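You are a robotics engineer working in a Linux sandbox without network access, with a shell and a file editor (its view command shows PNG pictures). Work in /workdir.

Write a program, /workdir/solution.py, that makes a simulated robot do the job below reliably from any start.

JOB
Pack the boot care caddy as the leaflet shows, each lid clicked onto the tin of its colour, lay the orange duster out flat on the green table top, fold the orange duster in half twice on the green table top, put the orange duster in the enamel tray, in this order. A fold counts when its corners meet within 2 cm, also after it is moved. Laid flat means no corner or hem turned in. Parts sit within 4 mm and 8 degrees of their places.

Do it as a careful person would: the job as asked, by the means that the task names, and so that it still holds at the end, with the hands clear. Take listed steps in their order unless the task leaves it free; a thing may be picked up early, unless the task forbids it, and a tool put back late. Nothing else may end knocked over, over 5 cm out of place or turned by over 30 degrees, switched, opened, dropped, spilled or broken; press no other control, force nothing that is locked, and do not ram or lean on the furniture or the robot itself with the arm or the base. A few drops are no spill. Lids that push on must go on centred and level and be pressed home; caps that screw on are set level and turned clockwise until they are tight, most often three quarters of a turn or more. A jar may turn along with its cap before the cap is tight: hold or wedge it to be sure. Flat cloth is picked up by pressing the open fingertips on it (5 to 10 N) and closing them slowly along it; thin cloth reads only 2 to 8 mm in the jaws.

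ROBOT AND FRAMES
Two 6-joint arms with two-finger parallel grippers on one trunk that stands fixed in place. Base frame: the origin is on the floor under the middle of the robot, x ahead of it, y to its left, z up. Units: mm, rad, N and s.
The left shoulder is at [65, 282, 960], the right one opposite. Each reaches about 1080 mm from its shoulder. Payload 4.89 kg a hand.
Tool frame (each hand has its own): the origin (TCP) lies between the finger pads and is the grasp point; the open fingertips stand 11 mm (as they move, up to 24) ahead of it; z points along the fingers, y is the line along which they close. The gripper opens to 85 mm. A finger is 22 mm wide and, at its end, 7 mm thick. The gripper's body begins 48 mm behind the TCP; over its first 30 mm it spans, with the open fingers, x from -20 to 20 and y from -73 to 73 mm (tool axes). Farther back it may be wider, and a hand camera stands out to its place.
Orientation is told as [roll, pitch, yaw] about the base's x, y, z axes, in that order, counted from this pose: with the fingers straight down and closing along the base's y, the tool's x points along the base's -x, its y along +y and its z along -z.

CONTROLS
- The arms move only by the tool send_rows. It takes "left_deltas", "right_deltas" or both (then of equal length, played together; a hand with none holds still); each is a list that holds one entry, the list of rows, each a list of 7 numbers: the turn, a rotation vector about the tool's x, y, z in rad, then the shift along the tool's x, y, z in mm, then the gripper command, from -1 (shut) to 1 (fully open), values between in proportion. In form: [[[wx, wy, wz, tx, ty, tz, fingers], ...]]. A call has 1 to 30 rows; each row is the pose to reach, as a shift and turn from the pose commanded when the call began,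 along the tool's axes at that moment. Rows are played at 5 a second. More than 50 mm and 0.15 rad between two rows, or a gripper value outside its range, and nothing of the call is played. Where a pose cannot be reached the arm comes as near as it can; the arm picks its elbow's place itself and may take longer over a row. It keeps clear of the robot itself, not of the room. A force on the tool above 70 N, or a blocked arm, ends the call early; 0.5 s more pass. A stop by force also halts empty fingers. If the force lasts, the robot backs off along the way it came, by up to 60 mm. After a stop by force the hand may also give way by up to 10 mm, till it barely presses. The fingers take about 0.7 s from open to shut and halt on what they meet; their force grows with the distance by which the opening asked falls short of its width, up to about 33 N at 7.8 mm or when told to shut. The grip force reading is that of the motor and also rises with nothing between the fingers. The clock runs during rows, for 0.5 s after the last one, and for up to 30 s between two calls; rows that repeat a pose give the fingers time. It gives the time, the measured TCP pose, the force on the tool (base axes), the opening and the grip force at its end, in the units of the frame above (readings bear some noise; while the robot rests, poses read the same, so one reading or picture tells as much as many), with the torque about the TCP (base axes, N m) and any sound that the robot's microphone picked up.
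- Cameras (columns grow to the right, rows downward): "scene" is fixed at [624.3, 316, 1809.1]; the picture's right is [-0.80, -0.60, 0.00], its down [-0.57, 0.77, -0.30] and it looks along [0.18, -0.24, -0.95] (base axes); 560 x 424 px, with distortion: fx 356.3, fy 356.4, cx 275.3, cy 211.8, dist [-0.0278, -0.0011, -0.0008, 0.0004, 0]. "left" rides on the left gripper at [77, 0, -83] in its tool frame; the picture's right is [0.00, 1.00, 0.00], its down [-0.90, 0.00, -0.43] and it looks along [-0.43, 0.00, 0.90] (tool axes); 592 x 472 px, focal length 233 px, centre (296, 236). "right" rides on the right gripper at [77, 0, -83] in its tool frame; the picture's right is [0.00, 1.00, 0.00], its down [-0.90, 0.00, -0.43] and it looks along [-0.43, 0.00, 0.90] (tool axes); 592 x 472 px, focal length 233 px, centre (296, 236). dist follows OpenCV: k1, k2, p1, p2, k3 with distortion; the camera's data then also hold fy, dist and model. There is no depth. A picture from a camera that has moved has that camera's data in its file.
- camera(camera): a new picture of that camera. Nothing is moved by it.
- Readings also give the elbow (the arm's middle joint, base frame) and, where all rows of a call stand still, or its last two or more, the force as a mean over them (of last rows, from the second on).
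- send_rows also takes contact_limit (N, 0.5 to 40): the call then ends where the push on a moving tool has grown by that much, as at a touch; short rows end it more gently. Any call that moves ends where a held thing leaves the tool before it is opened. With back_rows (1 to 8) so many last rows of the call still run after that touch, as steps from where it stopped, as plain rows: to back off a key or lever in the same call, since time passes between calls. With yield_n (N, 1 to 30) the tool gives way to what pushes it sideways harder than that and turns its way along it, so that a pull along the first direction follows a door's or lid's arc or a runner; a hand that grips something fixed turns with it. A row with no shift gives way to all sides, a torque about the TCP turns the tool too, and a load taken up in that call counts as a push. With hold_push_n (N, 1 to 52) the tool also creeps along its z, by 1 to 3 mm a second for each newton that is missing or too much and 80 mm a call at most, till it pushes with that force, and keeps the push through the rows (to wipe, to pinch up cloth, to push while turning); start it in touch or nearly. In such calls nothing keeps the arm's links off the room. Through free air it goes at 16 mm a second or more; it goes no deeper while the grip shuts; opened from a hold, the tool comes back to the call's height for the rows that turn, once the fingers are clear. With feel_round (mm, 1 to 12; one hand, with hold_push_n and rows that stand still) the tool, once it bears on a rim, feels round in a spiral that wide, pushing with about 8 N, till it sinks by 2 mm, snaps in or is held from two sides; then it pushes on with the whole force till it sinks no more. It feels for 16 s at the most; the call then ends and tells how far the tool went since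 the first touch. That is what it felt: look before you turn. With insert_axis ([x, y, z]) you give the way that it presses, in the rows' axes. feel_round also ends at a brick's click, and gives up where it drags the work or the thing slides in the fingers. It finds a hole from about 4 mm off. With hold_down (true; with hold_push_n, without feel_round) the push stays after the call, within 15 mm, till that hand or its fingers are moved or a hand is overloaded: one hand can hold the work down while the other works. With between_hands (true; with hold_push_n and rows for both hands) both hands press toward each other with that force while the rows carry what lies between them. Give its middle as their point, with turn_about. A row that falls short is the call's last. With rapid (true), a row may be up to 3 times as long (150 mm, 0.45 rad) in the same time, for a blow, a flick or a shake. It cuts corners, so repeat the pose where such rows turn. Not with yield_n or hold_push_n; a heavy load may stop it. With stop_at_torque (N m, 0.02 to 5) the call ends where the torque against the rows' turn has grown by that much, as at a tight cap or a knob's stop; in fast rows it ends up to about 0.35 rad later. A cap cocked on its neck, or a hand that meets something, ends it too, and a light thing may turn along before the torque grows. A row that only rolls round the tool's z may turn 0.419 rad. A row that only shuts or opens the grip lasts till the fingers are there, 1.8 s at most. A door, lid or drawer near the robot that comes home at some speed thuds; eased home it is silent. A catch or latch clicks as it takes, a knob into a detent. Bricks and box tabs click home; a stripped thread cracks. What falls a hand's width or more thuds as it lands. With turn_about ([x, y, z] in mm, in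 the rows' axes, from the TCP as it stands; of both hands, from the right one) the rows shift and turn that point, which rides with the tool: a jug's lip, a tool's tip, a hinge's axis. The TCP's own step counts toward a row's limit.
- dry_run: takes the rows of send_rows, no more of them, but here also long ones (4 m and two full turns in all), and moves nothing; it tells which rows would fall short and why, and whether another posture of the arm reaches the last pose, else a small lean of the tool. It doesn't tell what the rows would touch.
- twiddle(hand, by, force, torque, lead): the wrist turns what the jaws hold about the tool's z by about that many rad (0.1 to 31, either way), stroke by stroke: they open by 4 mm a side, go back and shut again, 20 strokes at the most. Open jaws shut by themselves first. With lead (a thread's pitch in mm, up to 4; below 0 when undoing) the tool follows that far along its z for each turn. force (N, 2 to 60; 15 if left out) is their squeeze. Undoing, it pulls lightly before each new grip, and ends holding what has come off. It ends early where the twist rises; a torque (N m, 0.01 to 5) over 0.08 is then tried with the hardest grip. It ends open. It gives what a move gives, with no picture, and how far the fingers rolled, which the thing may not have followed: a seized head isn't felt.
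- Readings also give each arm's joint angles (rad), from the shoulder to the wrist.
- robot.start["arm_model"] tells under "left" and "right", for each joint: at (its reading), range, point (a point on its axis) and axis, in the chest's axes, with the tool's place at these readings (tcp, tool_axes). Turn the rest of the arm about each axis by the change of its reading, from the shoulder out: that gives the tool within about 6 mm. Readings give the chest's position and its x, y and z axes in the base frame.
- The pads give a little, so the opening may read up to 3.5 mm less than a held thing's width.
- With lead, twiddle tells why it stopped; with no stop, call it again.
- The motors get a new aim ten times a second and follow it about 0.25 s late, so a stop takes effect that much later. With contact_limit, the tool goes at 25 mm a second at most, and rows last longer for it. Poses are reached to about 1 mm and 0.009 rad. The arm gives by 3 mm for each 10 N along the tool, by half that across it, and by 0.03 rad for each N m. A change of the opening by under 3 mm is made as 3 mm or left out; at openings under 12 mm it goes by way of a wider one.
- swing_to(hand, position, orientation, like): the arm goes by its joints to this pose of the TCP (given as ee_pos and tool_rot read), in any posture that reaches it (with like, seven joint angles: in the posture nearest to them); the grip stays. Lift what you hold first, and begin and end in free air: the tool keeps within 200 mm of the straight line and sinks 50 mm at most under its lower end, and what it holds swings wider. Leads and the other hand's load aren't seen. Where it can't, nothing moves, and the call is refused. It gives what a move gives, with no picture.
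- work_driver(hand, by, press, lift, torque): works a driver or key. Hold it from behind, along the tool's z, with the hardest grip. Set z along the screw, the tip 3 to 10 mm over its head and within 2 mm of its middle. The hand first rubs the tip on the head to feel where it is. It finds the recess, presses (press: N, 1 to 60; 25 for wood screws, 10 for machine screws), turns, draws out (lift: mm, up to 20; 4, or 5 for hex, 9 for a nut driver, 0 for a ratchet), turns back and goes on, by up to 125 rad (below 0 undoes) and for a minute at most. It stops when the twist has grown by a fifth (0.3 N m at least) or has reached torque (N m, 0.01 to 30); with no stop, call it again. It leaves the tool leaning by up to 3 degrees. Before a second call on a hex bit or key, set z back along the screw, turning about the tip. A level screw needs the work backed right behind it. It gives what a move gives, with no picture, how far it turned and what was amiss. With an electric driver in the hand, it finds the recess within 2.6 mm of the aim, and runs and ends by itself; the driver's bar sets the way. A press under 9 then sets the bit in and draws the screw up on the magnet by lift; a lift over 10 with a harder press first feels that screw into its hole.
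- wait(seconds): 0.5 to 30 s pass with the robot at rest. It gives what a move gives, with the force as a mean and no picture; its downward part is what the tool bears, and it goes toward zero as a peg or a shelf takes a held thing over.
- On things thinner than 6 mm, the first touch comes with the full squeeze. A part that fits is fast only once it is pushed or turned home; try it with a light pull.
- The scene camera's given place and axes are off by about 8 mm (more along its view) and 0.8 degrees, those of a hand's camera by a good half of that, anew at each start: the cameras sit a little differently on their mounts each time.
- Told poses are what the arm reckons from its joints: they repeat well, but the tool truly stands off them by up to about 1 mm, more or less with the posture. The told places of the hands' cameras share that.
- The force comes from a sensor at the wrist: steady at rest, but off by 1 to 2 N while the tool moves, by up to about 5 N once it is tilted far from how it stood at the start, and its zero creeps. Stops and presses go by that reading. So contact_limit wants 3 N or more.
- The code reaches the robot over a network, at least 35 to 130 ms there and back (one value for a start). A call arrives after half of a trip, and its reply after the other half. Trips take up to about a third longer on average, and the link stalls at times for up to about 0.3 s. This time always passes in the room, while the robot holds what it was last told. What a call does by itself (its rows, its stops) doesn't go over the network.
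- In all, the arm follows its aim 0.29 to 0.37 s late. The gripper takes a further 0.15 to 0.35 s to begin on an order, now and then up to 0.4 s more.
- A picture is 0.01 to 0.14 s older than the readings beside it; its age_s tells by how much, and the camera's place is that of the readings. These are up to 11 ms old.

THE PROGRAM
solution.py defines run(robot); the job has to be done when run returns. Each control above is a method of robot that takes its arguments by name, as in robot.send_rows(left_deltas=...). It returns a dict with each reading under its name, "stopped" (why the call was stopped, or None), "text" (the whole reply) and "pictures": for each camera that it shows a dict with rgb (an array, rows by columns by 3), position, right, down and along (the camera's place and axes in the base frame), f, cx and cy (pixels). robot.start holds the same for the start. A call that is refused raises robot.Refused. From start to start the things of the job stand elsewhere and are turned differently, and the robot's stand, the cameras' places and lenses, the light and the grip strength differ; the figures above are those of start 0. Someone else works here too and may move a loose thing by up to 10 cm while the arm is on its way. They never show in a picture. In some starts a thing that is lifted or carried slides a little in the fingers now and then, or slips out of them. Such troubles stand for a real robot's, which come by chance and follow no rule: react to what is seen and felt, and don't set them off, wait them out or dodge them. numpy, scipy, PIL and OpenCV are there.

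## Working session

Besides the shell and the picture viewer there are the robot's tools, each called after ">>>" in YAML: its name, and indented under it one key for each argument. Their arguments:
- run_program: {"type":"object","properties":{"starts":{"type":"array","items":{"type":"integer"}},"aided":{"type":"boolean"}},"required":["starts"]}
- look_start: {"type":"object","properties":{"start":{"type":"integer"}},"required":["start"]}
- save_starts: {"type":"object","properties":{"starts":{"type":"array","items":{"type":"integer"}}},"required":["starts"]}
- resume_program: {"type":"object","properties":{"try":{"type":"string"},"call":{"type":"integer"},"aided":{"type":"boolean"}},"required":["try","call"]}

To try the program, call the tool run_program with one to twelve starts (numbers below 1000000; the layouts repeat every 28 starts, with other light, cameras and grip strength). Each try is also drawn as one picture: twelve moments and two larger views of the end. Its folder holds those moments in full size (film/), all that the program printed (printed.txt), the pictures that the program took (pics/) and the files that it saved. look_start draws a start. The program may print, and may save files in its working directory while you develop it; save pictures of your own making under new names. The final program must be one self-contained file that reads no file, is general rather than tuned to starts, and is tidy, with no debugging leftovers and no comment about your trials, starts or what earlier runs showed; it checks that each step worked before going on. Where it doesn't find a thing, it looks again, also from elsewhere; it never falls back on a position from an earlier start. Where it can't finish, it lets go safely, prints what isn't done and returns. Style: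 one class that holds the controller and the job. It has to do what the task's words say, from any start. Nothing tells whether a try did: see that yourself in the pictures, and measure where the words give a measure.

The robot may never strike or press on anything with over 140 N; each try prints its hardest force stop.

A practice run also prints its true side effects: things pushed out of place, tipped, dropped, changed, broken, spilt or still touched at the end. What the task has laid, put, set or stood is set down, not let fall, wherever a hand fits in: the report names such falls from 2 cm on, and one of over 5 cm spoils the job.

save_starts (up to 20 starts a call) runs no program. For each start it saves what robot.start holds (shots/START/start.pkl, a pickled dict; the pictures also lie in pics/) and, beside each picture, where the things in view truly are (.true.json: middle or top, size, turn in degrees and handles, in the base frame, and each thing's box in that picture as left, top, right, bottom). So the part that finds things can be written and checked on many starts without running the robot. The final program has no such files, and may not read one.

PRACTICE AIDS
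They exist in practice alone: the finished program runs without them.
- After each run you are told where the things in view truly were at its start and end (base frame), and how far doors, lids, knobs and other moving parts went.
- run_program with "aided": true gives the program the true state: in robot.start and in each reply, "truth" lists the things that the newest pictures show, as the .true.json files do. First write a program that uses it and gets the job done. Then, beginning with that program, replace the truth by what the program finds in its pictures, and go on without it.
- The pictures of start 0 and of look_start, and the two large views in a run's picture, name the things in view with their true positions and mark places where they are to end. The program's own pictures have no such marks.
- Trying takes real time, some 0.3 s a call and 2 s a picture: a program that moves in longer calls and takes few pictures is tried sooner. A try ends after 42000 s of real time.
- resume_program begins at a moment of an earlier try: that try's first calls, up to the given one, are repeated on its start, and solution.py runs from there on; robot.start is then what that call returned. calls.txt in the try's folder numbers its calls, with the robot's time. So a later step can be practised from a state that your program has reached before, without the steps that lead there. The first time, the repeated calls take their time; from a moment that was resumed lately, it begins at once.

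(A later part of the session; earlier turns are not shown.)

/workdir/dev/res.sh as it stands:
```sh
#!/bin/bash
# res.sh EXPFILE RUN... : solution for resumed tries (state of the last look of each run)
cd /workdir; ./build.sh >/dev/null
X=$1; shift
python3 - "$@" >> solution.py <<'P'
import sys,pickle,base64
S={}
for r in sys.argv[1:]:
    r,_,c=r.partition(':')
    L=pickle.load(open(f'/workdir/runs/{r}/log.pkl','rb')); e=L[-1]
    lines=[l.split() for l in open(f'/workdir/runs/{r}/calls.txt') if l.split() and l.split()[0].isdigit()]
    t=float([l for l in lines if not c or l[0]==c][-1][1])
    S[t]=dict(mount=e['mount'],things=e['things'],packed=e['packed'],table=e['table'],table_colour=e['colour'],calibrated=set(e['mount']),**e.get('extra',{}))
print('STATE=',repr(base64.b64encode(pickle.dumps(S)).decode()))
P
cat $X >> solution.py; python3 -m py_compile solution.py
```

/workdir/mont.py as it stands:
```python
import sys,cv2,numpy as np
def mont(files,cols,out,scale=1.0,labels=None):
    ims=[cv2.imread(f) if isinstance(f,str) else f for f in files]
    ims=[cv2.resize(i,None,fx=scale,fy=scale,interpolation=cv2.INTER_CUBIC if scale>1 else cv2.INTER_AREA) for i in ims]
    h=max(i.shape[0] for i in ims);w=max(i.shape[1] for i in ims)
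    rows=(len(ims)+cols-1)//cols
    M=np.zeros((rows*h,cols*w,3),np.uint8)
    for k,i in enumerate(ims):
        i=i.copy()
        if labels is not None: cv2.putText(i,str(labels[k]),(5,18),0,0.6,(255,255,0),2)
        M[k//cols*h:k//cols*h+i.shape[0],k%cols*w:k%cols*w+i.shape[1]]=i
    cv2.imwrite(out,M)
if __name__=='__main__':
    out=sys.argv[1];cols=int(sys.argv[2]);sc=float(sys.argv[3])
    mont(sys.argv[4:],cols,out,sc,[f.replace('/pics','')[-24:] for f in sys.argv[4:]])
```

```bash
cd /workdir; sed -n 790,1000p src/f_cloth.py; cat src/y_run.py
```

```text
        toed in by an angle and with its camera on the outer side."""
        yaw = direction - SIDE[hand] * np.pi / 2
        tilt, turned = split(turn(pointing(direction, lean)) @ tool_axes(yaw, toe))
        return yaw + wrap(turned - yaw), tilt

    def clasp(self, seen, toes, inset, layers):
        """Takes the jutting corners by their faces, so far in from the duster's sides. The lower finger scoops
        the hem up, the upper one comes down to leave a slit, and both stroke outward to uncurl loose corners
        before they shut. Gives the places of the fingertips."""
        edge, ahead, aside = self.bench.edge, self.bench.ahead, self.bench.aside
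        along, across = ((seen.rim - edge) @ np.transpose([ahead, aside])).T
        across = across[(along > 0) & (along < 25)]
        places = {hand: edge - (3.5 + 10 * abs(toe)) * ahead + SIDE[hand] * ((SIDE[hand] * across).max() - inset) * aside
                  for hand, toe in toes.items()}
        strokes = {hand: SIDE[hand] * aside * (layers == 1 or hand == self.tray_hand()) for hand in toes}
        leans, stroke, slit = dict.fromkeys(toes, 1.25), 44, 4 + 3 * layers

        def station(out, height, opening, inward):
            stances = {}
            for hand, toe in toes.items():
                yaw, tilt = self.jaw(hand, heading(ahead), leans[hand], toe)
                axes = turn(tilt) @ tool_axes(yaw)
                middle = axes @ (0, opening / 2 * np.sign(axes[2, 1]), fingertip(0) - fingertip(opening))
                stances[hand] = at(places[hand] - out * ahead - inward * strokes[hand], TABLE + height) + middle, yaw, tilt
            return stances

        def lowest():
            return {hand: self.leaned(hand, tip, turn(tilt) @ tool_axes(yaw))
                    for hand, (tip, yaw, tilt) in station(42, -40, 64, stroke).items()}

        for hand in toes:
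            while leans[hand] > 0.9 and not self.reaches(hand, lowest()[hand]):
                leans[hand] -= 0.05
        while stroke and self.gap(lowest()) < 16:
            stroke -= 4
        self.P('clasp', places, leans, stroke)  #DBG
        self.sweep(station(42, 80, 64, stroke), step=45, opening=64)
        self.sweep(station(42, -40, 64, stroke), station(12, -40, 64, stroke), settle=1)
        self.sweep(*(station(*spot, 64, stroke) for spot in ((0, -38), (2, -22), (4, -10), (8, -1))), step=7, settle=1)
        self.dbg_peek(toes, 'scooped')  #DBG
        for opening in (48, 34, 20, slit):
            self.sweep(station(9, 0, opening, stroke), opening=opening, settle=1)
        self.sweep(station(2, 0, slit, stroke / 2), station(0, 0, slit, 0), step=6, settle=1)
        self.dbg_peek(toes, 'stroked')  #DBG
        self.sweep(station(0, 1, 0, 0), opening=0, settle=3)
        self.dbg2('clasped')  #DBG
        if not all(layers - 0.3 < self.width(hand) < 1.1 * layers + 2.2 for hand in toes):
            self.sweep(station(0, 0, 26, 0), opening=26, settle=3)
            self.sweep(station(42, 0, 26, 0), station(42, 140, 26, 0), step=20)
            raise RuntimeError("the duster's corners were not caught")
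        self.pinched = {hand: -SIDE[hand] * np.pi / 2 for hand in toes}
        return places

    def fold(self, seen, layers):
        """Lifts the duster by its near corners, drapes it back on the table with the other two toward the robot,
        and lays the ones it holds on those."""
        edge, ahead, aside = self.bench.edge, self.bench.ahead, self.bench.aside
        seen, length = self.present(seen, SHEET, 28)
        toes = {hand: np.clip(0.25 - side * wrap(heading(edge) - heading(ahead)) / 4, -0.1, 0.28 * layers) for hand, side in SIDE.items()}
        places, low = self.clasp(seen, toes, 16, layers), 12 + 8 * max(toes.values())

        def lead(*course, **options):
            self.sweep(*[{hand: (at(places[hand] + along * ahead, TABLE + height), *self.jaw(hand, heading(ahead), lean, toe))
                          for hand, toe in toes.items()} for along, height, lean in course], **options)
            self.check_grip()

        lead((5, 60, 0.9), (0, 150, 0.4), (-38, 304, 0.1), step=25, settle=2)
        lead((-38, 195, 0.1), (60, 168, 0), (222, 137, 0), step=22, settle=1)
        lead((187, 107, 0.3), (142, 66, 0.7), step=15, settle=2)
        shifts = []
        for hand, side in SIDE.items():
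            below = self.silhouette(self.look(hand), places[hand], 5.0)
            self.dbg_cloth(below)  #DBG
            if below:
                shifts.append(self.outermost(below, side * aside - ahead) - self.outermost(seen, side * aside + ahead) + length * ahead)
        self.P('shifts', shifts)  #DBG
        shifts = [shift for shift in shifts if np.linalg.norm(shift - 70 * ahead) < 45]
        if not shifts:
            raise RuntimeError("the duster's lower corners are not to be seen")
        row = places["left"] - places["right"]
        middle = places["right"] + row / 2 + np.mean(shifts, 0) @ (np.outer(ahead, ahead) + 0.5 * np.outer(aside, aside))
        row = np.linalg.norm(row) * unit(row + shifts[0] - shifts[-1])
        places = {hand: middle + side * row / 2 for hand, side in SIDE.items()}
        lead((10, 35, 0.9), (0, low, 1.0), step=12, settle=2)
        self.dbg_peek(toes, 'over')  #DBG
        self.pinched.clear()
        lead((0, low + 3, 1.0), opening=14, settle=3)
        lead((-34, low + 5, 1.0), step=9)
        lead((-40, 140, 0.6), opening=60)
        self.duster = middle + 50 * ahead

    def fold_first(self, seen):
        frame = self.frame(seen)
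        if abs(wrap(heading(self.bench.ahead) - frame.yaw)) > 0.2 or np.linalg.norm(frame.centre - self.bench.centre) > 70:
            return self.square_up(seen)
        self.loose = heading(-self.bench.ahead)
        self.fold(seen, 1)

    def tray_hand(self):
        return min(SIDE, key=lambda hand: np.linalg.norm(self.things[TRAY][0] - self.shoulder(hand)))

    def fold_second(self, seen):
        """Turns the folded duster's loose hems to the side of the hand that will stow it; once they are there, folds it."""
        frame = self.frame(seen)
        self.loose = snap(self.loose, frame.yaw + np.pi / 2 * (frame.depth > frame.width), 2)
        swing = wrap(heading(SIDE[self.tray_hand()] * self.bench.aside) - self.loose)
        if abs(swing) < 0.2:
            return self.fold(seen, 2)
        self.turn_round(seen, frame.centre, swing, 8.0)
        self.loose += swing

    def stow(self, seen):
        """Lifts the folded duster by its four corners and lays it down along a diagonal of the tray."""
        self.see_tray([])
        seen, _ = self.present(seen, SHEET / 2, 31)
        hand, (tray, axes) = self.tray_hand(), self.things[TRAY]
        self.park(OTHER[hand])
        place = self.clasp(seen, {hand: 0.5}, 16, 4)[hand]
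        diagonal = heading(self.bench.ahead - SIDE[hand] * self.bench.aside)

        def stations(origin, direction, *course):
            return [{hand: (at(origin[:2] + along * toward(direction), TABLE + height),
                            *self.jaw(hand, direction, lean, -0.18))} for along, height, lean in course]

        def strain(direction):
            cost = abs(direction - diagonal)
            for station in stations(tray, direction, (100, 225, 0), (-108, 58, 1.12)):
                tip, yaw, tilt = station[hand]
                tool = turn(tilt) @ tool_axes(yaw)
                reach, _, roll, _ = self.posture(hand, (tip - fingertip(0) * tool[:, 2], tool))
                cost += max(reach - 806, 0) / 60 + 9 * (abs(roll) > 2.95)
            return cost

        direction = min(diagonal + wrap(heading(axes[:, 0]) + np.arange(1, 8, 2) * np.pi / 4 - diagonal), key=strain)
        self.P('stow', np.degrees([diagonal, direction]), strain(direction))  #DBG
        self.sweep(*stations(place, diagonal, (10, 60, 0.8), (60, 150, 0.3), (80, 225, 0)),
                   *stations(tray, direction, (100, 225, 0)), step=23, settle=3)
        self.check_grip()
        self.dbg_peek([hand], 'hang')  #DBG
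        self.sweep(*stations(tray, direction, (112, 192, 0), (78, 180, 0.35), (23, 150, 0.8), (-32, 95, 1.1), (-67, 40, 1.12)),
                   step=15, settle=2)
        self.dbg_peek([hand], 'laid')  #DBG
        self.pinched.clear()
        self.grip(hand, 16, 4)
        self.sweep(*stations(tray, direction, (-108, 58, 1.12)), step=9)
        self.sweep(*stations(tray, direction, (-110, 140, 0.6)), opening=60)
        self.duster = tray[:2]

    def progress(self, seen, before):
        """How many of the duster's four steps are seen to be done, when so many were before the last move."""
        frame = self.frame(seen)
        short, long = sorted((frame.depth, frame.width))
        juts = ((seen.rim - self.bench.edge) @ self.bench.ahead).min() < -5
        outside = self.outside_tray(seen.rim)
        corners = self.corners(seen.rim)  #DBG
        self.P('frame', round(np.degrees(heading(frame.ahead)), 1), round(frame.depth), round(frame.width), 'area', round(seen.area / 900, 1), 'fill', round(frame.fill, 3), 'blunt', np.array([c.blunt for c in corners]), np.degrees([c.angle for c in corners]).round(), 'juts' * bool(juts), round(outside.max()))  #DBG
        if self.lies_flat(seen) and not juts or before == 1 and seen.area > (0.87 if juts else 0.92) * SHEET ** 2:
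            return 1
        if before and short < 162 and long > 265 and frame.fill > (0.9 if juts else 0.942):
            return 2
        if before > 1 and long < 180 and frame.fill > 0.85 and (outside.min() > 0 or outside.max() < 10):
            return 3 if outside.min() > 0 else 4
        return 0

    def put_down(self):
        """After a mishap, lays down on the bench whatever the hands still hold."""
        for hand in [hand for hand in self.pinched if self.width(hand) < 0.7]:
            self.let_go([hand])
            self.park(hand)
        if not self.pinched:
            return
        edge, ahead, aside = self.bench.edge, self.bench.ahead, self.bench.aside
        middle = np.mean([self.tip(hand) for hand in self.pinched], 0)
        height, self.duster = middle[2] - TABLE, middle[:2]
        try:
            if height > 30 or (middle[:2] - edge) @ ahead < 50:
                origin = edge + np.clip((middle[:2] - edge) @ aside, -100, 100) * aside
                self.lay(middle[:2], ahead, [(0, max(height, 70))])
                self.lay(origin, ahead, [(110, max(height, 70)), (190, 15)])
                self.duster = self.bench.centre
        except RuntimeError:
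            self.sweep({hand: (at(self.tip(hand), TABLE + 30), *split(self.pose(hand)[1])[::-1]) for hand in self.pinched},
                       contact_limit=5)
        finally:
            self.let_go(list(self.pinched))

    def finish_duster(self):
        """Takes the duster through its four steps, each time by what is seen; gives how many are done.
        Where a step keeps failing, it begins anew."""
        steps, done = (self.flatten, self.fold_first, self.fold_second, self.stow), 0
        for _ in range(ROUNDS):
            try:
                self.put_down()
                if self.bench is None:
                    self.prepare_bench()
                seen = self.see_duster()
                done = self.progress(seen, done if self.misses < 3 else 0)
                self.dbg_round(done)  #DBG
                if done == len(steps):
                    break
                steps[done](seen)
                self.misses = 0
            except (RuntimeError, self.robot.Refused) as trouble:
                self.P('TROUBLE', trouble, 0, [f.name for f in traceback.extract_tb(trouble.__traceback__)])  #DBG
                self.misses += 1
                if self.misses > (8 if self.duster is not None else 1):
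                    print("Giving up:", trouble)
                    break
        return done


    # ---------------------------------------------------------------- the job

    def run(self):
        steps = ["pack the caddy", "lay the duster flat", "fold it once", "fold it again", "put it in the tray"]
        done = 0
        try:
            if self.survey() and self.pack():
                done = 1 + self.finish_duster()
            self.put_down()
            for hand in SIDE:
                self.park(hand)
        except (RuntimeError, self.robot.Refused) as trouble:
            print("Stopped:", trouble)
        print("Not done: " + ", ".join(steps[done:]) if steps[done:] else "The job is done.")


def run(robot):
    Job(robot).run()
```

```bash
cd /workdir; cat src/e_caddy.py; cat src/z_debug.py
```

```text
    # ---------------------------------------------------------------- packing the caddy

    def seat(self, name):
        return compose(self.things[CADDY], (np.array(SEATS[name], float), np.eye(3)))

    @staticmethod
    def hold(shape, pitch, shift):
        """The tool's pose in the frame of a part that it grips at this pitch, so far from its middle."""
        axes = tool_axes(0, pitch)
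        tip = np.array([shift + 6 * np.tan(pitch), 0, GRIP_HEIGHT[shape] + 11 * abs(np.sin(pitch))])
        return tip - fingertip(2 * SIZE[shape][1]) * axes[:, 2], axes

    def best_turn(self, name, pose, hold, spare, lift, rolls=(0,)):
        """The turn of a part about its upright axis, and its roll, that suit the hand best at this pose."""
        hand, shape = self.packer, shape_of(name)
        others = {other: place for other, place in self.things.items() if other != name}
        best = None
        for yaw in np.radians(np.arange(0, 360, 180 if shape == "brush" else 12)):
            for roll in rolls:
                twist = spin(yaw) @ turn((roll, 0, 0))
                tool = compose((pose[0], pose[1] @ twist), hold)
                if self.reaches(hand, tool, 3) and self.reaches(hand, raised(tool, lift), 3):
                    room = self.room(tool, 2 * SIZE[shape][1] + spare, others)
                    cost = (160 * abs(roll) + 1.5 * abs(self.posture(hand, tool)[2])
                            - 0.4 * min(room, 15) - 5 * min(room - 1.5, 0))
                    if best is None or cost < best.cost:
                        best = SimpleNamespace(cost=cost, twist=twist, roll=roll, room=room, tool=tool)
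                    break
        return best

    def plan(self, name):
        """Chooses how to hold a part so that the hand reaches, and has room at, both ends of its way."""
        shape = shape_of(name)
        rolls = np.radians(sorted(np.arange(-18, 19, 1.5), key=abs)) if shape == "brush" else (0,)
        pitches = np.radians(sorted(np.arange(-30, 31, 5), key=abs))
        best = None
        for pitch, shift in itertools.product(pitches, (0, -12, 12, -24, 24) if shape == "brush" else (0,)):
            cost = 20 * abs(pitch) + 0.1 * abs(shift)
            if best and cost - 10 > best.cost:
                continue
            hold = self.hold(shape, pitch, shift)
            put = self.best_turn(name, self.seat(name), hold, 5, 28, rolls)
            take = put and self.best_turn(name, self.things[name], hold, 12, 40, rolls[:13])
            if take and (best is None or cost + put.cost + take.cost < best.cost):
                best = SimpleNamespace(cost=cost + put.cost + take.cost, hold=hold, put=put, take=take)
        return best

    def take(self, name):
        """Picks a part up from the table; gives the plan by which it is held."""
        hand, shape = self.packer, shape_of(name)
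        width, height = 2 * SIZE[shape][1], SIZE[shape][2]
        for _ in range(4):
            if name not in self.things and not self.search(name):
                return None
            plan, before = self.plan(name), self.things[name]
            if plan is None:
                return None
            opening = width + np.clip(8 + plan.take.room, 7, 16)
            over = raised(plan.take.tool, 92 - GRIP_HEIGHT[shape])
            self.travel(hand, over, over[0][2], opening=opening, settle=2)
            if not self.update(self.look(hand), before[0], 170, name):
                self.search(name)
                continue
            plan = self.plan(name)
            if plan is None or np.linalg.norm(self.things[name][0] - before[0]) > 25:
                continue
            tool = plan.take.tool
            opening = width + np.clip(8 + plan.take.room, 7, 16)
            self.travel(hand, raised(tool, max(height, 34) + 8 - GRIP_HEIGHT[shape]), over[0][2] - 3,
                        opening=opening, settle=1)
            if not self.move(hand, tool, contact_limit=5):
                self.grip(hand, 0)
                if abs(self.width(hand) - width + 0.5) < 3:
                    return plan
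                self.grip(hand, opening)
            self.move(hand, raised(self.pose(hand), 80))
        return None

    def holds(self, name):
        return abs(self.width(self.packer) - 2 * SIZE[shape_of(name)][1] + 0.5) < 4

    def carry_height(self, name, goal):
        """The level of a carried part's foot that takes it and the hand over all that stands on its way."""
        start, level = self.pose(self.packer)[0], TABLE + 62
        for other, (position, _) in self.things.items():
            gap = min(np.linalg.norm((start + share * (goal - start) - position)[:2]) for share in np.linspace(0, 1, 30))
            if other != name and gap < 130:
                level = max(level, position[2] + SIZE[shape_of(other)][2] + 12)
        return level

    def see_in_hand(self, view, name, held):
        """Where a held part sits in the tool's frame, as it may have slid or tipped between the pads."""
        tool = self.pose(self.packer)
        expected = compose(tool, held)
        lengthwise, closing, upright = expected[1].T

        def shift(direction, size):
            return (*size * direction, 0, 0, 0)

        def tip(size):
            return (*np.cross(upright * SIZE[shape_of(name)][2], size * closing), *size * closing)

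        firm = self.fit(view, name, expected, [shift(lengthwise, 2.5)], slight=[shift(closing, 2)])
        loose = [self.fit(view, name, expected, [shift(lengthwise, size), shift(upright, size), tip(0.03 * size)],
                          slight=[shift(closing, 2)]) for size in (3, 7, 14)]
        fit = min(filter(None, loose), key=lambda fit: fit.error, default=None)
        self.dbg_hand(name, view, firm, fit, expected)  #DBG
        if firm and (fit is None or firm.error < fit.error + (0.35 if name == "black brush" else 0.15)):
            fit = firm
        return compose(invert(tool), fit.pose) if fit and fit.support > 0.6 else None

    def see_caddy(self, view, others):
        """Brings the caddy's pose up to date from a view; tells how far it had moved."""
        before = self.things[CADDY]
        fit = self.fit(view, CADDY, before, self.level_freedoms("caddy", 6), others)
        if not fit or fit.support < 0.7:
            fit = self.detect(view, [CADDY], before[0], 260).get(CADDY)
        self.dbg_caddy(view, fit)  #DBG
        if not fit or fit.support < 0.7:
            return None
        self.things[CADDY] = fit.pose
        self.things.update({name: self.seat(name) for name in self.packed})
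        return np.linalg.norm(fit.pose[0] - before[0]) + 100 * np.linalg.norm(fit.pose[1][:, 0] - before[1][:, 0])

    def over_seat(self, name, plan, held, height):
        """The tool pose that has a held part's foot so high over its seat, as upright as the arm can make it."""
        position, axes = self.seat(name)
        planned = axes @ plan.put.twist @ plan.hold[1]
        tipped = Rotation.from_matrix(axes @ plan.put.twist @ held[1].T @ planned.T).as_rotvec()
        for share in (1, 0.75, 0.5, 0.25, 0) if np.linalg.norm(tipped) > 0.05 else (0,):
            tool = turn(share * tipped) @ planned
            pose = position - tool @ held[0], tool
            if self.reaches(self.packer, raised(pose, 20)):
                break
        return raised(pose, height)

    def sight_seat(self, name, plan, held):
        """Hovers over a part's seat until the caddy is seen to stand still; gives how the part is held."""
        hand = self.packer
        for attempt in range(5):
            seat = self.seat(name)[0]
            over = self.over_seat(name, plan, held, TABLE + 62 - seat[2])
            level = self.carry_height(name, seat) + plan.hold[0][2]
            self.travel(hand, over, level, settle=2)
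            for rise in (0, 70, 160):
                if rise:
                    self.move(hand, raised(over, rise), settle=2)
                if not self.holds(name):
                    return None
                view = self.look(hand)
                held = held if rise else self.see_in_hand(view, name, held) or held
                others = {other: pose for other, pose in self.things.items() if other != CADDY}
                moved = self.see_caddy(view, {**others, name: compose(self.pose(hand), held)})
                if moved is not None:
                    break
            if moved is None or moved < 12:
                break
        return held

    def set_in(self, name, plan, held, insist):
        """Lowers a part held so into its seat; if it insists, it feels for the seat where the part meets the rim."""
        hand, home = self.packer, self.over_seat(name, plan, held, 0)
        depth = 8 if shape_of(name) == "lid" else 14

        def proud():
            return self.pose(hand)[0][2] - home[0][2] > depth / 2

        for _ in range(2):
            self.move(hand, raised(home, depth + 4 + 14 * abs(plan.put.roll)), settle=1)
        self.move(hand, raised(home, -3), contact_limit=6)
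        self.dbg('touch', name, self.pose(hand)[0] - home[0])  #DBG
        if insist and proud() and self.holds(name):
            self.press(hand, 10, 3)
            self.dbg('pushed', name, self.pose(hand)[0] - home[0])  #DBG
        if insist and proud() and self.holds(name):
            self.press(hand, 12, 5, feel_round=5)
            self.dbg('felt', name, self.pose(hand)[0] - home[0])  #DBG
            self.move(hand, raised(self.pose(hand), home[0][2] - 3 - self.pose(hand)[0][2]), contact_limit=6)
            self.dbg('touch', name, self.pose(hand)[0] - home[0])  #DBG
        if proud():
            self.move(hand, raised(self.pose(hand), 8))
        return not proud()

    def put(self, name, plan):
        """Carries the held part to its seat, sets it in and lets go. A part that seems to have slid in the fingers
        is also tried as it was taken, and one that will not go in is set back on the table."""
        hand, shape = self.packer, shape_of(name)
        held = taken = invert(plan.hold)
        origin = self.things.pop(name)
        for _ in range(3):
            held = self.sight_seat(name, plan, held)
            if held is None:
                self.things[name] = origin
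                return False
            guesses = [(held, False), (taken, False)] if np.linalg.norm(held[0] - taken[0]) > 2.5 else []
            seated = any(self.set_in(name, plan, *guess) for guess in guesses + [(held, True)])
            if seated:
                break
        else:
            self.things[name], above = origin, raised(plan.take.tool, 20)
            self.travel(hand, above, self.carry_height(name, origin[0]) + plan.hold[0][2], settle=1)
            self.move(hand, raised(above, -30), contact_limit=5)
        self.grip(hand, 2 * SIZE[shape][1] + np.clip(3 + plan.put.room, 5, 10))
        self.move(hand, raised(self.pose(hand), 30 if shape == "lid" else 60))
        return seated

    def click(self, name):
        """Presses a lid home on its tin with the shut fingertips."""
        hand, axes = self.packer, self.pose(self.packer)[1]
        lowest = fingertip(0) * axes[:, 2] - 9 * np.clip(10 * axes[2, 0], -1, 1) * axes[:, 0]
        top = self.seat(name)[0] + SIZE["lid"][2] * UP - lowest, axes
        self.move(hand, raised(top, 25), opening=0, settle=3)
        self.move(hand, raised(top, -3), contact_limit=5)
        self.dbg('on lid', name, self.pose(hand)[0] - top[0])  #DBG
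        for _ in range(2):
            if not self.snapped():
                self.press(hand, 52, 8)
                self.dbg('pressed', name, self.pose(hand)[0] - top[0])  #DBG
        self.move(hand, raised(top, 50))
        return self.snapped()

    def snapped(self):
        return any("snap" in sound or "click" in sound for sound in self.heard)

    def sits(self, name):
        """Looks whether a part stands in its seat, from a second side if the first leaves doubt."""
        others = {other: pose for other, pose in self.things.items() if other != CADDY}
        for twist in (0.0, 0.9):
            view = self.look_at(self.packer, self.seat(name)[0] + 20 * UP, 190, twist, opening=85)
            self.see_caddy(view, {**others, name: self.seat(name)})
            seat = self.seat(name)
            fit = self.fit(view, name, seat, self.level_freedoms(shape_of(name), 2), others)
            self.dbg_sits(name, view, fit, others)  #DBG
            if (fit and fit.support > (0.5 if shape_of(name) == "bottle" else 0.65) and np.linalg.norm(fit.pose[0] - seat[0]) < 5
                    and self.colour_match(view, name, fit.pose, others) > 0.5):
                return True
        return False

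    def pack(self):
        """Packs the parts in the leaflet's order. One that was felt to go in but is not seen there counts
        as packed only if it is nowhere on the table."""
        for name in SEATS:
            felt = False
            for _ in range(4):
                plan = self.take(name)
                self.dbg_plan(name, plan)  #DBG
                if felt and name not in self.things:
                    print(f"The {name} went into its seat but could not be made out there.")
                    break
                self.heard.clear()
                felt = plan and self.put(name, plan) and (shape_of(name) != "lid" or self.click(name) or self.click(name))
                if felt and self.sits(name):
                    break
            else:
                return False
            self.packed.append(name)
            self.things[name] = self.seat(name)
        return True



import time, pickle, traceback
np.set_printoptions(precision=1, suppress=True, linewidth=200)
NAMES={'boot care caddy':'wooden caddy','black polish tin':'black tin','red polish tin':'red tin','green polish tin':'green tin','black tin lid':'black lid','red tin lid':'red lid','green tin lid':'green lid','black shoe brush':'black brush','yellow shoe brush':'yellow brush','leather oil bottle':'oil bottle'}
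TRUTH={}; LOG=[]; T0=time.time()
def dprint(*a,**k):
    with open('dbg.txt','a') as f: print(*a,file=f)
class Spy:
    def __init__(s,r):
        s.r=r; s.start=r.start; s.Refused=r.Refused; s.n=0; s.take(r.start)
    def take(s,o):
        t=o.get('truth') or []
        for x in (t if isinstance(t,list) else t['things']): TRUTH[NAMES.get(x['name'],x['name'])]=dict(x,call=s.n)
        s.t=o.get('time_s',getattr(s,'t',0))
    def __getattr__(s,k):
        def f(**kw):
            s.n+=1; o=getattr(s.r,k)(**kw); s.take(o)
            extra=[l for l in o['text'].split('\n') if l and 'joints allow' not in l and 'force on the tool changed' not in l and not l.startswith(('left_','right_','chest','time_s','truth')) ] if k!='camera' else []
            if extra: dprint(f'   [{s.n} t={s.t}]',' | '.join(extra)[:330],flush=True)
            return o
        return f
def _P(self,*a): dprint(f'{self.robot.n:3} t={self.robot.t:.0f} r={time.time()-T0:.0f}',*a,flush=True)
def _err(name,pose):
    t=TRUTH.get(name)
    if not t: return ''
    c=pose[0]+pose[1][:,2]*SIZE[shape_of(name)][2]/2
    y=np.degrees(wrap(2*(heading(pose[1][:,0])-np.radians(t['yaw'])))/2) if shape_of(name) in('caddy','brush') else 0
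    return f"err {c-t['centre']} yaw {y:.1f} tilt {np.degrees(np.arccos(min(pose[1][2,2],1))):.1f}/{t['tilt']} @{t['call']}"
def dbg(self,tag,name,*a):
    h=self.packer; _P(self,tag,name,*a,'F',self.force(h),'w',self.width(h))
def dbg_hand(self,name,view,firm,fit,exp):
    R=self.pose(self.packer)[1]
    _P(self,' inhand',name,*[f and f'e {f.error:.2f} s {f.support:.2f} d {(f.pose[0]-exp[0])@R} {np.degrees(Rotation.from_matrix(f.pose[1]@exp[1].T).as_rotvec()@R[:,1]):.1f} |' for f in(firm,fit)],'exp',_err(name,exp))
def dbg_sits(self,name,view,f,others):
    s=self.seat(name)
    _P(self,' SITS',name,f and f'e {f.error:.2f} s {f.support:.2f} shown {f.shown:.2f} col {self.colour_match(view,name,f.pose,others):.2f} d {f.pose[0]-s[0]}',_err(name,s))
def dbg_caddy(self,view,fit):
    _P(self,' caddy',fit and (f'sup {fit.support:.2f} shown {fit.shown:.2f}',_err(CADDY,fit.pose)))
def dbg_plan(self,name,p):
    _P(self,'TOOK',name,p and f'pitch {np.degrees(np.arcsin(p.hold[1][0,2])):.0f} hold {p.hold[0]} room {p.take.room:.1f} {p.put.room:.1f} roll {np.degrees(p.put.roll):.1f} w {self.width(self.packer)}',name in self.things and _err(name,self.things[name]))
def dbg_survey(self):
    _P(self,'mount',{h:m*[1,1,1,1e3,1e3,1e3] for h,m in self.mount.items()},self.table and (self.table.axes[:,1]*100,self.table.low,self.table.high))
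    for n in [CADDY,*SEATS]: dprint('    ',n,_err(n,self.things[n]) if n in self.things else 'MISSING')
for f in (dbg_sits,dbg,dbg_hand,dbg_caddy,dbg_plan,dbg_survey): setattr(Job,f.__name__,f)
Job.P=_P
_look=Job.look
def look(self,c):
    v=_look(self,c)
    for e in LOG: e['extra'].pop('ground',None)
    LOG.append(dict(call=self.robot.n,camera=c,hands=v.hands,mount=dict(self.mount),things=dict(self.things),packed=list(self.packed),table=self.table,truth={k:x for k,x in TRUTH.items()},colour=dict(self.table_colour),extra=dict(bench=self.bench,duster=self.duster,loose=self.loose,ground=self.ground,pinched=dict(self.pinched))))
    pickle.dump(LOG,open('log.pkl','wb')); return v
Job.look=look
import base64
def DT():
    d=TRUTH.get('orange duster',{}); return np.array(d.get('own_corners',np.zeros((4,3))),float)
def dbg2(self,tag):
    _P(self,tag,*[f'{h} tip {self.tip(h)} F {self.force(h)} w {self.width(h)} |' for h in SIDE if self.opening[h]<60])
def dbg_cloth(self,seen,droop=None):
    d=TRUTH.get('orange duster',{})
    _P(self,'CLOTH',seen and f'area {seen.area:.0f} centre {seen.centre} cut {seen.cut}','open',d.get('lies_open'),'top',d.get('top_z'),DT().astype(int).tolist(),'@',d.get('call'))
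    if seen is None: return
    c=np.round(seen.centre); c[0]-=40*(droop is not None); pl=self.grid(c,220,1)
    im=np.ascontiguousarray(self.plan_view(seen.view,pl,TABLE+2,np.asarray(seen.view.lens['rgb']))[0][::-1,::-1,::-1])
    px=lambda p:(int(220-(p[1]-c[1])),int(220-(p[0]-c[0])))
    for q in seen.rim[::4]: cv2.circle(im,px(q),0,(255,255,0),-1)
    for k,q in enumerate(DT()): cv2.circle(im,px(q),3,(255,0,0),1); cv2.putText(im,f'{k}:{q[2]-740:.0f}',px(q+(0,-5,0)),0,.4,(255,0,0),1)
    cv2.putText(im,f"{self.robot.n} c{c.astype(int)} A{seen.area/900:.0f} open {d.get('lies_open')} top {d.get('top_z',0)-740:.0f}",(3,432),0,.45,(0,0,0),1)
    self.last=(im,px,f'cloth_{self.robot.n:03}.png'); cv2.imwrite(self.last[2],im)
def dbg_raw(self,*hands):
    if not RAW: return
    for h in hands:
        v=self.look(h); im=np.ascontiguousarray(np.asarray(v.lens['rgb'])[:,:,::-1]).copy()
        for k,q in enumerate(DT()): cv2.circle(im,tuple(self.project(v,q).round().astype(int).tolist()),3,(255,0,0),1)
        im=cv2.resize(im[110:470,116:476],(440,440),interpolation=cv2.INTER_CUBIC)[::-1,::-1].copy()
        cv2.imwrite(f'near_{self.robot.n:03}.png',cv2.putText(im,h,(3,432),0,.6,(0,255,255),1))
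    self.dbg_cloth(None)
RAW=False; Job.dbg_raw=dbg_raw
def dbg_tray(self,f):
    t=TRUTH.get('enamel tray',{}); _P(self,'TRAY',f and f'{f.error:.2f} {f.support:.2f} {f.shown:.2f} {f.pose[0]} {np.degrees(heading(f.pose[1][:,0])):.0f}',t.get('centre'),t.get('yaw'))
BUDGET=1200
def dbg_round(self,done):
    c=DT(); D=np.linalg.norm(c[:,None]-c,axis=-1); d=TRUTH.get('orange duster',{})
    _P(self,'ROUND done',done,'open',d.get('lies_open'),'top',d.get('top_z',740)-740,'pairs',np.sort(D[np.triu_indices(4,1)]).round())
    if done<4 and self.robot.t>BUDGET+400*(done>0): raise SystemError('budget')
Job.dbg_round=dbg_round
def dbg_hang(self):
    if HANG: self.look('scene'); self.dbg2('hang'); self.dbg_cloth(None)
HANG=False
def dbg_peek(self,hands,tag):
    if not PEEK: return
    for h in hands:
        v=self.look(h); c=self.project(v,self.tip(h)).round().astype(int); half=130
        im=np.ascontiguousarray(np.asarray(v.lens['rgb'])[max(c[1]-half,0):c[1]+half,max(c[0]-half,0):c[0]+half,::-1])
        im=cv2.resize(im,(440,440),interpolation=cv2.INTER_CUBIC)[::-1,::-1].copy()
        cv2.imwrite(f'near_{self.robot.n:03}.png',cv2.putText(im,h+' '+tag,(3,432),0,.6,(0,255,255),1))
    self.dbg_cloth(None)
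PEEK=True; Job.dbg_peek=dbg_peek
Job.dbg_tray=dbg_tray; Job.dbg_hang=dbg_hang
def dbg_spots(self,spots,best):
    _P(self,'stance',best and {h:(round(np.degrees(wrap(w.yaw))),round(np.degrees(w.pitch))) for h,w in best[1].items()},best and round(best[0]))
    if not hasattr(self,"last"): return
    im,px,name=self.last
    for h,(p,u,*_) in spots.items():
        cv2.arrowedLine(im,px(p-23*u),px(p+23*u),(0,0,255) if h=='right' else (0,160,0),2)
    cv2.imwrite(name,im)
Job.dbg_spots=dbg_spots
Job.dbg2=dbg2; Job.dbg_cloth=dbg_cloth
def run(robot):
    try:
        j=Job(Spy(robot))
        if robot.start['time_s']>1:
            states=pickle.loads(base64.b64decode(STATE))
            e=states[min(states,key=lambda t:abs(t-robot.start['time_s']))] if len(states)>1 else list(states.values())[0]
            for k,v in e.items(): setattr(j,k,v)
            for h in SIDE: j.opening[h]=0. if j.width(h)<12 else j.width(h)
            experiment(j)
        elif 'fresh' in globals(): fresh(j)
        else: j.run()
    except Exception: print(traceback.format_exc()[-60:]); dprint(traceback.format_exc())
```

```bash
cd /workdir; cat dev/sum.sh dev/seg.sh dev/x.sh dev/x29.tmpl dev/x31.tmpl dev/ed.py; dev/sum.sh 071 2>/dev/null | cut -c1-1500
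```

```text
#!/bin/bash
# sum.sh RUN : compact story of the cloth stage
python3 - "$@" <<'P'
import sys,re,glob
for d in sorted(x for a in sys.argv[1:] for x in glob.glob(f'/workdir/runs/{a}*')):
    out=[]
    for l in open(d+'/dbg.txt'):
        n=(re.findall(r'\d+',l) or [''])[0]; w='/'.join(re.findall(r' w ([-\d.]+) \|',l))
        if 'ROUND' in l:
            m=re.search(r'done (\d) open (\S+) top (\S+) pairs \[(.*)\]',l); p=[int(float(x)) for x in m[4].split()]
            s=f'[{n}:D{m[1]} {m[2]}'+({'1':f' min{p[0]} top{m[3][:-2]}','2':f' {p[:2]}','3':f' max{p[-1]}','4':f' max{p[-1]}'}.get(m[1],''))+']'
        elif 'TROUBLE' in l: s='!'+' '.join(l.split('TROUBLE ')[1].split(' [')[0].split()[1:-1][-4:])+'<'+','.join(re.findall(r"'(\w+)'",l.split(' [')[-1])[-4:])+'>'
        elif 'SMOOTH' in l: m=re.search(r'SMOOTH (\w+) (\S+) swing (\S+)',l); s=f'{m[1]}({m[3]})'
        elif ' pinched ' in l: s='p'+w
        elif ' clasped ' in l: s='c'+w
        elif ' taut ' in l: s='SPREAD'
        elif 'dodge' in l: s='dodge'
        elif 'left the tool' in l: s=f'slip@{n}'
        elif 'passed its limit' in l or 'blocked' in l: s=f'FORCE@{n}'
        else: continue
        if out and out[-1][0]==s: out[-1][1]+=1
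        else: out.append([s,1])
    print(d.split('/')[-1],' '.join(s+(f'x{k}' if k>1 else '') for s,k in out),'\n')
P
#!/bin/bash
# seg.sh RUN from to [hide] : log between calls, and list of pictures into /tmp/pics
cd /workdir
python3 - "$@" <<'P'
import sys,re,glob
r,a,b=sys.argv[1],int(sys.argv[2]),int(sys.argv[3]); hide='stops so far: \d+, the hardest at \d+ N$|TRAY|stance|pressed|give way|detour'+('|'+sys.argv[4] if sys.argv[4:] else '')
for l in open(f'runs/{r}/dbg.txt'):
    n=int((re.findall(r'\d+',l) or [0])[0])
    if a<=n<=b and 't=' in l and not re.search(hide,l):
        l=re.sub(r' t=\S+ r=\d+|area \d+ centre \[[^]]*\] cut \w+| @ \d+$|array','',l.strip()); print(re.sub(' +',' ',l.replace(', ',','))[:200])
open('/tmp/pics','a').write(' '.join(f for f in sorted(glob.glob(f'runs/{r}/cloth_*.png')+glob.glob(f'runs/{r}/near_*.png'),key=lambda f:int(f.split('_')[-1][:-4])) if a<=int(f.split('_')[-1][:-4])<=b)+' ')
P
#!/bin/bash
# x.sh TEMPLATE RUN:call 'python assignments'
cd /workdir; (cat dev/lab2.py; echo "$3"; cat dev/$1.tmpl) > dev/cur.py; dev/res.sh dev/cur.py $2
def experiment(j):
    global ROUNDS,BUDGET
    j.pinched={}; BUDGET=9999
    j.duster=j.bench.centre; j.loose=heading(-j.bench.ahead) if BEFORE<2 else heading(SIDE[j.tray_hand()]*j.bench.aside)
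    prog=j.progress; first=[BEFORE]
    j.progress=lambda s,b:prog(s,first.pop() if first else b)
    ROUNDS=NR
    j.P('DONE',j.finish_duster())
def experiment(j):
    j.pinched={}; j.duster=j.bench.centre
    seen=j.see_duster(); frame=j.frame(seen)
    def F(tag): j.P(tag,*[f'{h} {j.tip(h)} F {j.force(h)} |' for h in SIDE])
    hem=j.hem(seen,frame.yaw+np.pi/2); outward,points=toward(hem.facing),hem.points
    hand='left'; pin=j.on_cloth(seen,points.mean(0)-(SHEET-25)*outward)
    stance=hem.facing,pointing(hem.facing,0.55)
    j.sweep({'right':(at(pin,TABLE+100),*stance)},opening=85,settle=4); F('air')
    j.pin('right',pin,hem.facing,85,7); F('pinned')
    for lane,h,step in LANES:
        start=pin+100*outward+0.6*(points[lane]-points.mean(0)); way=unit(points[lane]-start); yaw=heading(way)-np.pi/2; end=points[lane]+15*way
        st=lambda p,z:{hand:(at(p,TABLE+z),yaw,np.zeros(3))}
        j.sweep(st(start,50),st(start,12),step=45,opening=0,settle=1); F(f'lane {lane} h {h} step {step}')
        j.sweep(st(start+5*way,h),st(start+50*way,h),step=step); F(' 50')
        j.sweep(st(start+140*way,h),step=step); F(' 140')
        j.sweep(st(end,h),step=step,settle=1)
        j.sweep(st(end,55)); j.look("right"); j.dbg_cloth(None)
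    j.rise(SIDE); j.see_duster()
class Ed:
    def __init__(s,name): s.p=f'/workdir/src/{name}.py'; s.s=open(s.p).read()
    def swap(s,name,new):
        """replace method `name` (up to the next method / decorator / section)"""
        import re
        i=s.s.index('\n    def '+name+'(')+1
        m=re.compile(r'\n(    def |    @|    # -----)').search(s.s,i+10)
        k=m.start()+1 if m else len(s.s)
        s.s=s.s[:i]+(new.strip('\n')+'\n\n' if new.strip() else '')+s.s[k:]; return s
    def rep(s,a,b):
        assert a in s.s,a
        s.s=s.s.replace(a,b); return s
    def save(s): open(s.p,'w').write(s.s)
071_start255 [172:D0 0.28] p2.7 p2.0/2.7 p2.0/1.4 p2.0/3.7 p2.4/3.7 p2.0/0.0 p2.0/2.4 SPREAD [256:D0 0.59] comb(0) [279:D0 0.88] wipe(-4) [290:D1 0.99 min285 top14] c2.0/2.0 [327:D2 0.51 [9, 10]] [337:D2 0.52 [8, 9]] c2.7/3.7 [374:D3 0.26 max9] c4.4 [413:D4 0.23 max8] 

071_start258 [183:D0 0.32] p0.0/0.0 !duster was not caught<finish_duster,flatten,take_hem,lift_heap> [199:D0 0.32] p0.0/6.8 p0.9/3.1 p2.5/3.1 p2.5/2.8 SPREAD [248:D0 0.65] comb(-10) [273:D0 0.78] wipe(-11) [285:D0 0.99] [295:D0 0.98] tauten(11) [305:D1 0.99 min288 top7] c1.9/1.9 [342:D2 0.52 [4, 4]] [352:D2 0.51 [4, 4]] c2.8/2.8 [389:D3 0.27 max12] c4.3 [428:D4 0.27 max13] 

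071_start260 [167:D0 0.3] p0.0/2.4 p2.4/2.4 p2.4/0.3 p2.4/2.4 SPREAD [222:D0 0.95] wipe(-2) [233:D1 0.99 min290 top9] c2.0/2.0 [270:D2 0.53 [6, 14]] [280:D2 0.52 [6, 15]] c3.1/2.4 [317:D3 0.27 max14] c4.4 [356:D4 0.27 max16] 

071_start262 [167:D0 0.31] p0.0/0.0 !duster was not caught<finish_duster,flatten,take_hem,lift_heap> [183:D0 0.32] p0.0/2.8 p2.3/2.8 p2.3/0.0 p2.3/2.3 SPREAD [231:D0 0.93] wipe(1) [241:D1 1.0 min283 top11] c2.1/2.1 [278:D2 0.52 [6, 7]] [288:D2 0.52 [5, 8]] c3.2/3.2 [325:D3 0.27 max10] c4.4 [364:D4 0.25 max21] 

071_start264 [172:D0 0.27] p0.0/5.2 p3.2/2.4 p3.2/0.0 p3.2/2.4 p2.8/2.4 SPREAD [241:D0 0.61] comb(0) [264:D0 0.81] wipe(-7) [274:D0 0.99] wipe(94) wipe(1) [295:D1 0.98 min288 top9] c2.0/1.6 [332:D2 0.51 [6, 9]] [342:D2 0.51 [5, 9]] c3.2/2.4 [379:D3 0.27 max13] c3.6 !corners were not caught<finish_duster,stow,clasp> [413:D3 0.25 max12] c4.4 [452:D4 0.23 max21] 

071_start265 [183:D0 0.28] p0.0/3.5 slip@194 !not in the fingers<take_hem,lift_heap,carry,check_grip> [200:D0 0.28] p0.0/6.2 p2.3/1.6 p1.2/2.7 slip@233 !not in the fingers<spread,hang,carry,check_grip> [243:D0 0.3] p3.5/40.6 p1.6/0.0 p1.6/1.6 p3.1/1.2 p3.1/0.0 p3.1/2.7 p2.7/2.7 SPREAD [327:D0 0.61] comb(-4) [352:D0 0.86] wipe(0) [362:D0 0.93] wipe(-176) wipe(-78) wipe(-4) [393:D0 0.99] wipe(-87) wipe(0) [418:D0 0.98] wipe(-90) wipe(0) [439:D1 0.98 min286 top11] c2.0/2.0 [476:D0 0.52] p5.9/0.0 p2.7/2.7x2 SPREAD [524:D0 0.48] p6.2/39.8 p3.1/3.5 p4.3/3.5 p3.9/2.7 p2.7/2.7 SPREAD [591:D0 0.32] 

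071_start266 [172:D0 0.26] p6.4 p2.4/3.6 p2.4/2.4 SPREAD [211:D0 0.83] comb(2) [234:D0 0.54] p2.4 p2.4/2.8x2 SPREAD [274:D0 0.65] comb(-4) [297:D0 0.78] wipe(-4) [307:D0 0.88] comb(88) comb(0) [342:D0 0.73] wipe(28) wipe(1) [363:D0 1.0] wipe(-92) wipe(0) [384:D0 1.0] tauten(6) [394:D0 1.0] wipe(-90) wipe(-1) [415:D0 0.92] wipe(-82) wipe(0) [436:D0 0.98] comb(-2) [459:D1 0.99 min286 top9] c2.0/1.6 [496:D2 0.51 [9, 14]] [506:D2 0.51 [9, 14]] c3.2/3.2 [553:D3 0.27 max17] c3.6 !corners were not caught<finish_duster,stow,clasp> [587:D3 0.26 max21] slip@613 c12.4 !corners were not caught<finish_duster,stow,clasp> [621:D3 0.25 max16] c4.8 [660:D0 0.24] 

071_start269 [177:D0 0.27] p0.0/4.0 p2.5/3.6 p2.5/2.5 SPREAD [224:D0 0.86] comb(-9) [243:D0 0.53] p3.2 p6.1/2.9 p3.6/1.5 p0.0/1.5 p2.5/1.5 SPREAD [306:D0 0.71] wipe(-8) [317:D0 0.96] wipe(90) wipe(0) [338:D0 1.0] tauten(15) [348:D1 0.98 min288 top8] c2.1/2.1 [385:D2 0.52 [6, 7]] [395:D2 0.5 [6, 6]] c2.9/2.5 [432:D3 0.27 max20] c4.4 [470:D4 0.25 max26] 

071_start270  

071_start272 [163:D0 0.28] p2.8 p3.2/2.8 p3.2/4.0 dodge p3.2/3.2 !arms would meet<hang,carry,sweep,play> dodge [214:D0 0.26] p5.5 p2.5/3.5 p2.5/0.0 p2.5/2.5 SPREAD [263:D0 0.75] comb(-2) [286:D0 0.53] p2.5 p2.5/2.8 p2.0/2.5 SPREAD [327:D0 0.58] p2.0 p2.0/2.0 p2.0/2.8 SPREAD [368:D0 0.69] wipe(-8) [378:D0 0.92] wipe(180) wipe(82) wipe(2) [409:D0 0.99] wipe(-92) wipe(0) [430:D0 0.99] wipe(-90) wipe(0) [451:D0 0.99] wipe(-90) wipe(0) [472:D0 0.98] comb(0) [492:D0 0.98] comb(0) [514:D0 0.51] p2.0 p2.0/2.8 [547:D0 0.8] 

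071_start273 [176:D0 0.25] p0.0/8.2 p3.1/5.1 p3.1/2.0 p2.4/1.4 slip@229 !not in the fingers<spread,hang,carry,check_grip> [238:D0 0.24] p4.4/40.1 p2.4/2.7 p2.4/2.0 !not in the fingers<flatten,spread,carry,check_grip> [281:D0 0.25] p8.5/40.5 p2.7/3.1 p2.4/3.1 p2.4/4.4 p2.7/4.1 p2.4/0.0 p2.4/1.7 SPREAD [372:D0 0.23] p8.5/40.5 p4.1/0.0 p4.1/3.7 p4.1/3.1 p4.1/2.4 p2.0/2.4 SPREAD [449:D0 0.28] p4.4 p4.4/3.7 p3.7/2.4 p2.0/2.0 SPREAD [505:D0 0.39] p2.4/40.1 p2.4/3.1 p2.4/2.7 SPREAD [546:D0 0.43] p8.5/40.1 p7.5/7.5 p2.7/2.7 SPREAD [586:D0 0.47] 

071_start278 [180:D0 0.26] p6.3 p3.1/3.1 p3.6/3.1 p3.6/2.3 p2.7/2.1 SPREAD [250:D0 0.64] comb(-77) comb(-1) [287:D0 0.62] comb(-39) comb(-38) comb(2) [334:D0 0.83] comb(-2) [353:D0 0.39] p6.3 p2.3/6.7 p2.3/2.1 SPREAD [395:D0 0.71] comb(4) !not to be seen<finish_duster,see_duster>x2 
```

```bash
cd /workdir; ls runs/071_start262 | head -20 | tr '\n' ' '; rm -f /tmp/pics; dev/seg.sh 071_start262 325 364 2>/dev/null; python3 mont.py v/a.png 4 0.85 $(cat /tmp/pics)
```

```text
calls.txt cloth_167.png cloth_183.png cloth_195.png cloth_209.png cloth_231.png cloth_241.png cloth_251.png cloth_268.png cloth_269.png cloth_278.png cloth_288.png cloth_298.png cloth_315.png cloth_316.png cloth_325.png cloth_342.png cloth_364.png dbg.txt film 325 CLOTH open 0.27 top 756.0 [[627,-93,744],[630,-87,747],[631,-93,741],[632,-96,742]]
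325 frame 6.4 151 156 area 25.1 fill 0.96 blunt [3.5 3.6 3.6 2.8] [91. 88. 91. 90.] 366
325 ROUND done 3 open 0.27 top 16.0 pairs [ 3. 5. 6. 7. 9. 10.]
332 present 149.8308879549645 [-60.6 2.5] -6.500000000000003
338 glided left tip [620.6 43.9 741.9] F [ 2. -0.1 9.9] w 0.0 | right tip [621.8 -65.9 744. ] F [ 2.6 0.1 10.2] w 0.0 |
342 CLOTH open 0.26 top 756.0 [[567,-83,723],[569,-78,728],[573,-83,720],[573,-86,721]]
342 present 149.8308879549645 [-0.1 -0.1] -0.49999999999999434
343 clasp {'right': ([581.9,-72.8])} {'right': 1.25} 44
347 CLOTH None open 0.27 top 756.0 [[558,-81,743],[562,-78,745],[564,-82,733],[564,-83,735]]
353 CLOTH None open 0.26 top 756.0 [[567,-93,752],[570,-89,753],[574,-96,743],[571,-96,745]]
354 clasped right tip [582.5 -73.3 743.2] F [-2.1 -4.5 6.7] w 4.4 |
354 stow [44.9 42.7] 0.038620938487303746
357 CLOTH None open 0.08 top 987.0 [[834,-333,987],[833,-331,981],[838,-340,982],[838,-338,985]]
359 CLOTH None open 0.23 top 791.0 [[691,-463,791],[692,-459,790],[699,-466,787],[696,-467,790]]
364 CLOTH open 0.25 top 767.0 [[683,-465,747],[685,-458,751],[695,-476,745],[691,-472,745]]
364 frame 2.4 150 164 area 24.4 fill 0.891 blunt [6.4 2.6 4.5 1.4] [ 92. 87. 81. 109.] -4
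364 ROUND done 4 open 0.25 top 27.0 pairs [ 6. 8. 11. 16. 16. 21.]
```

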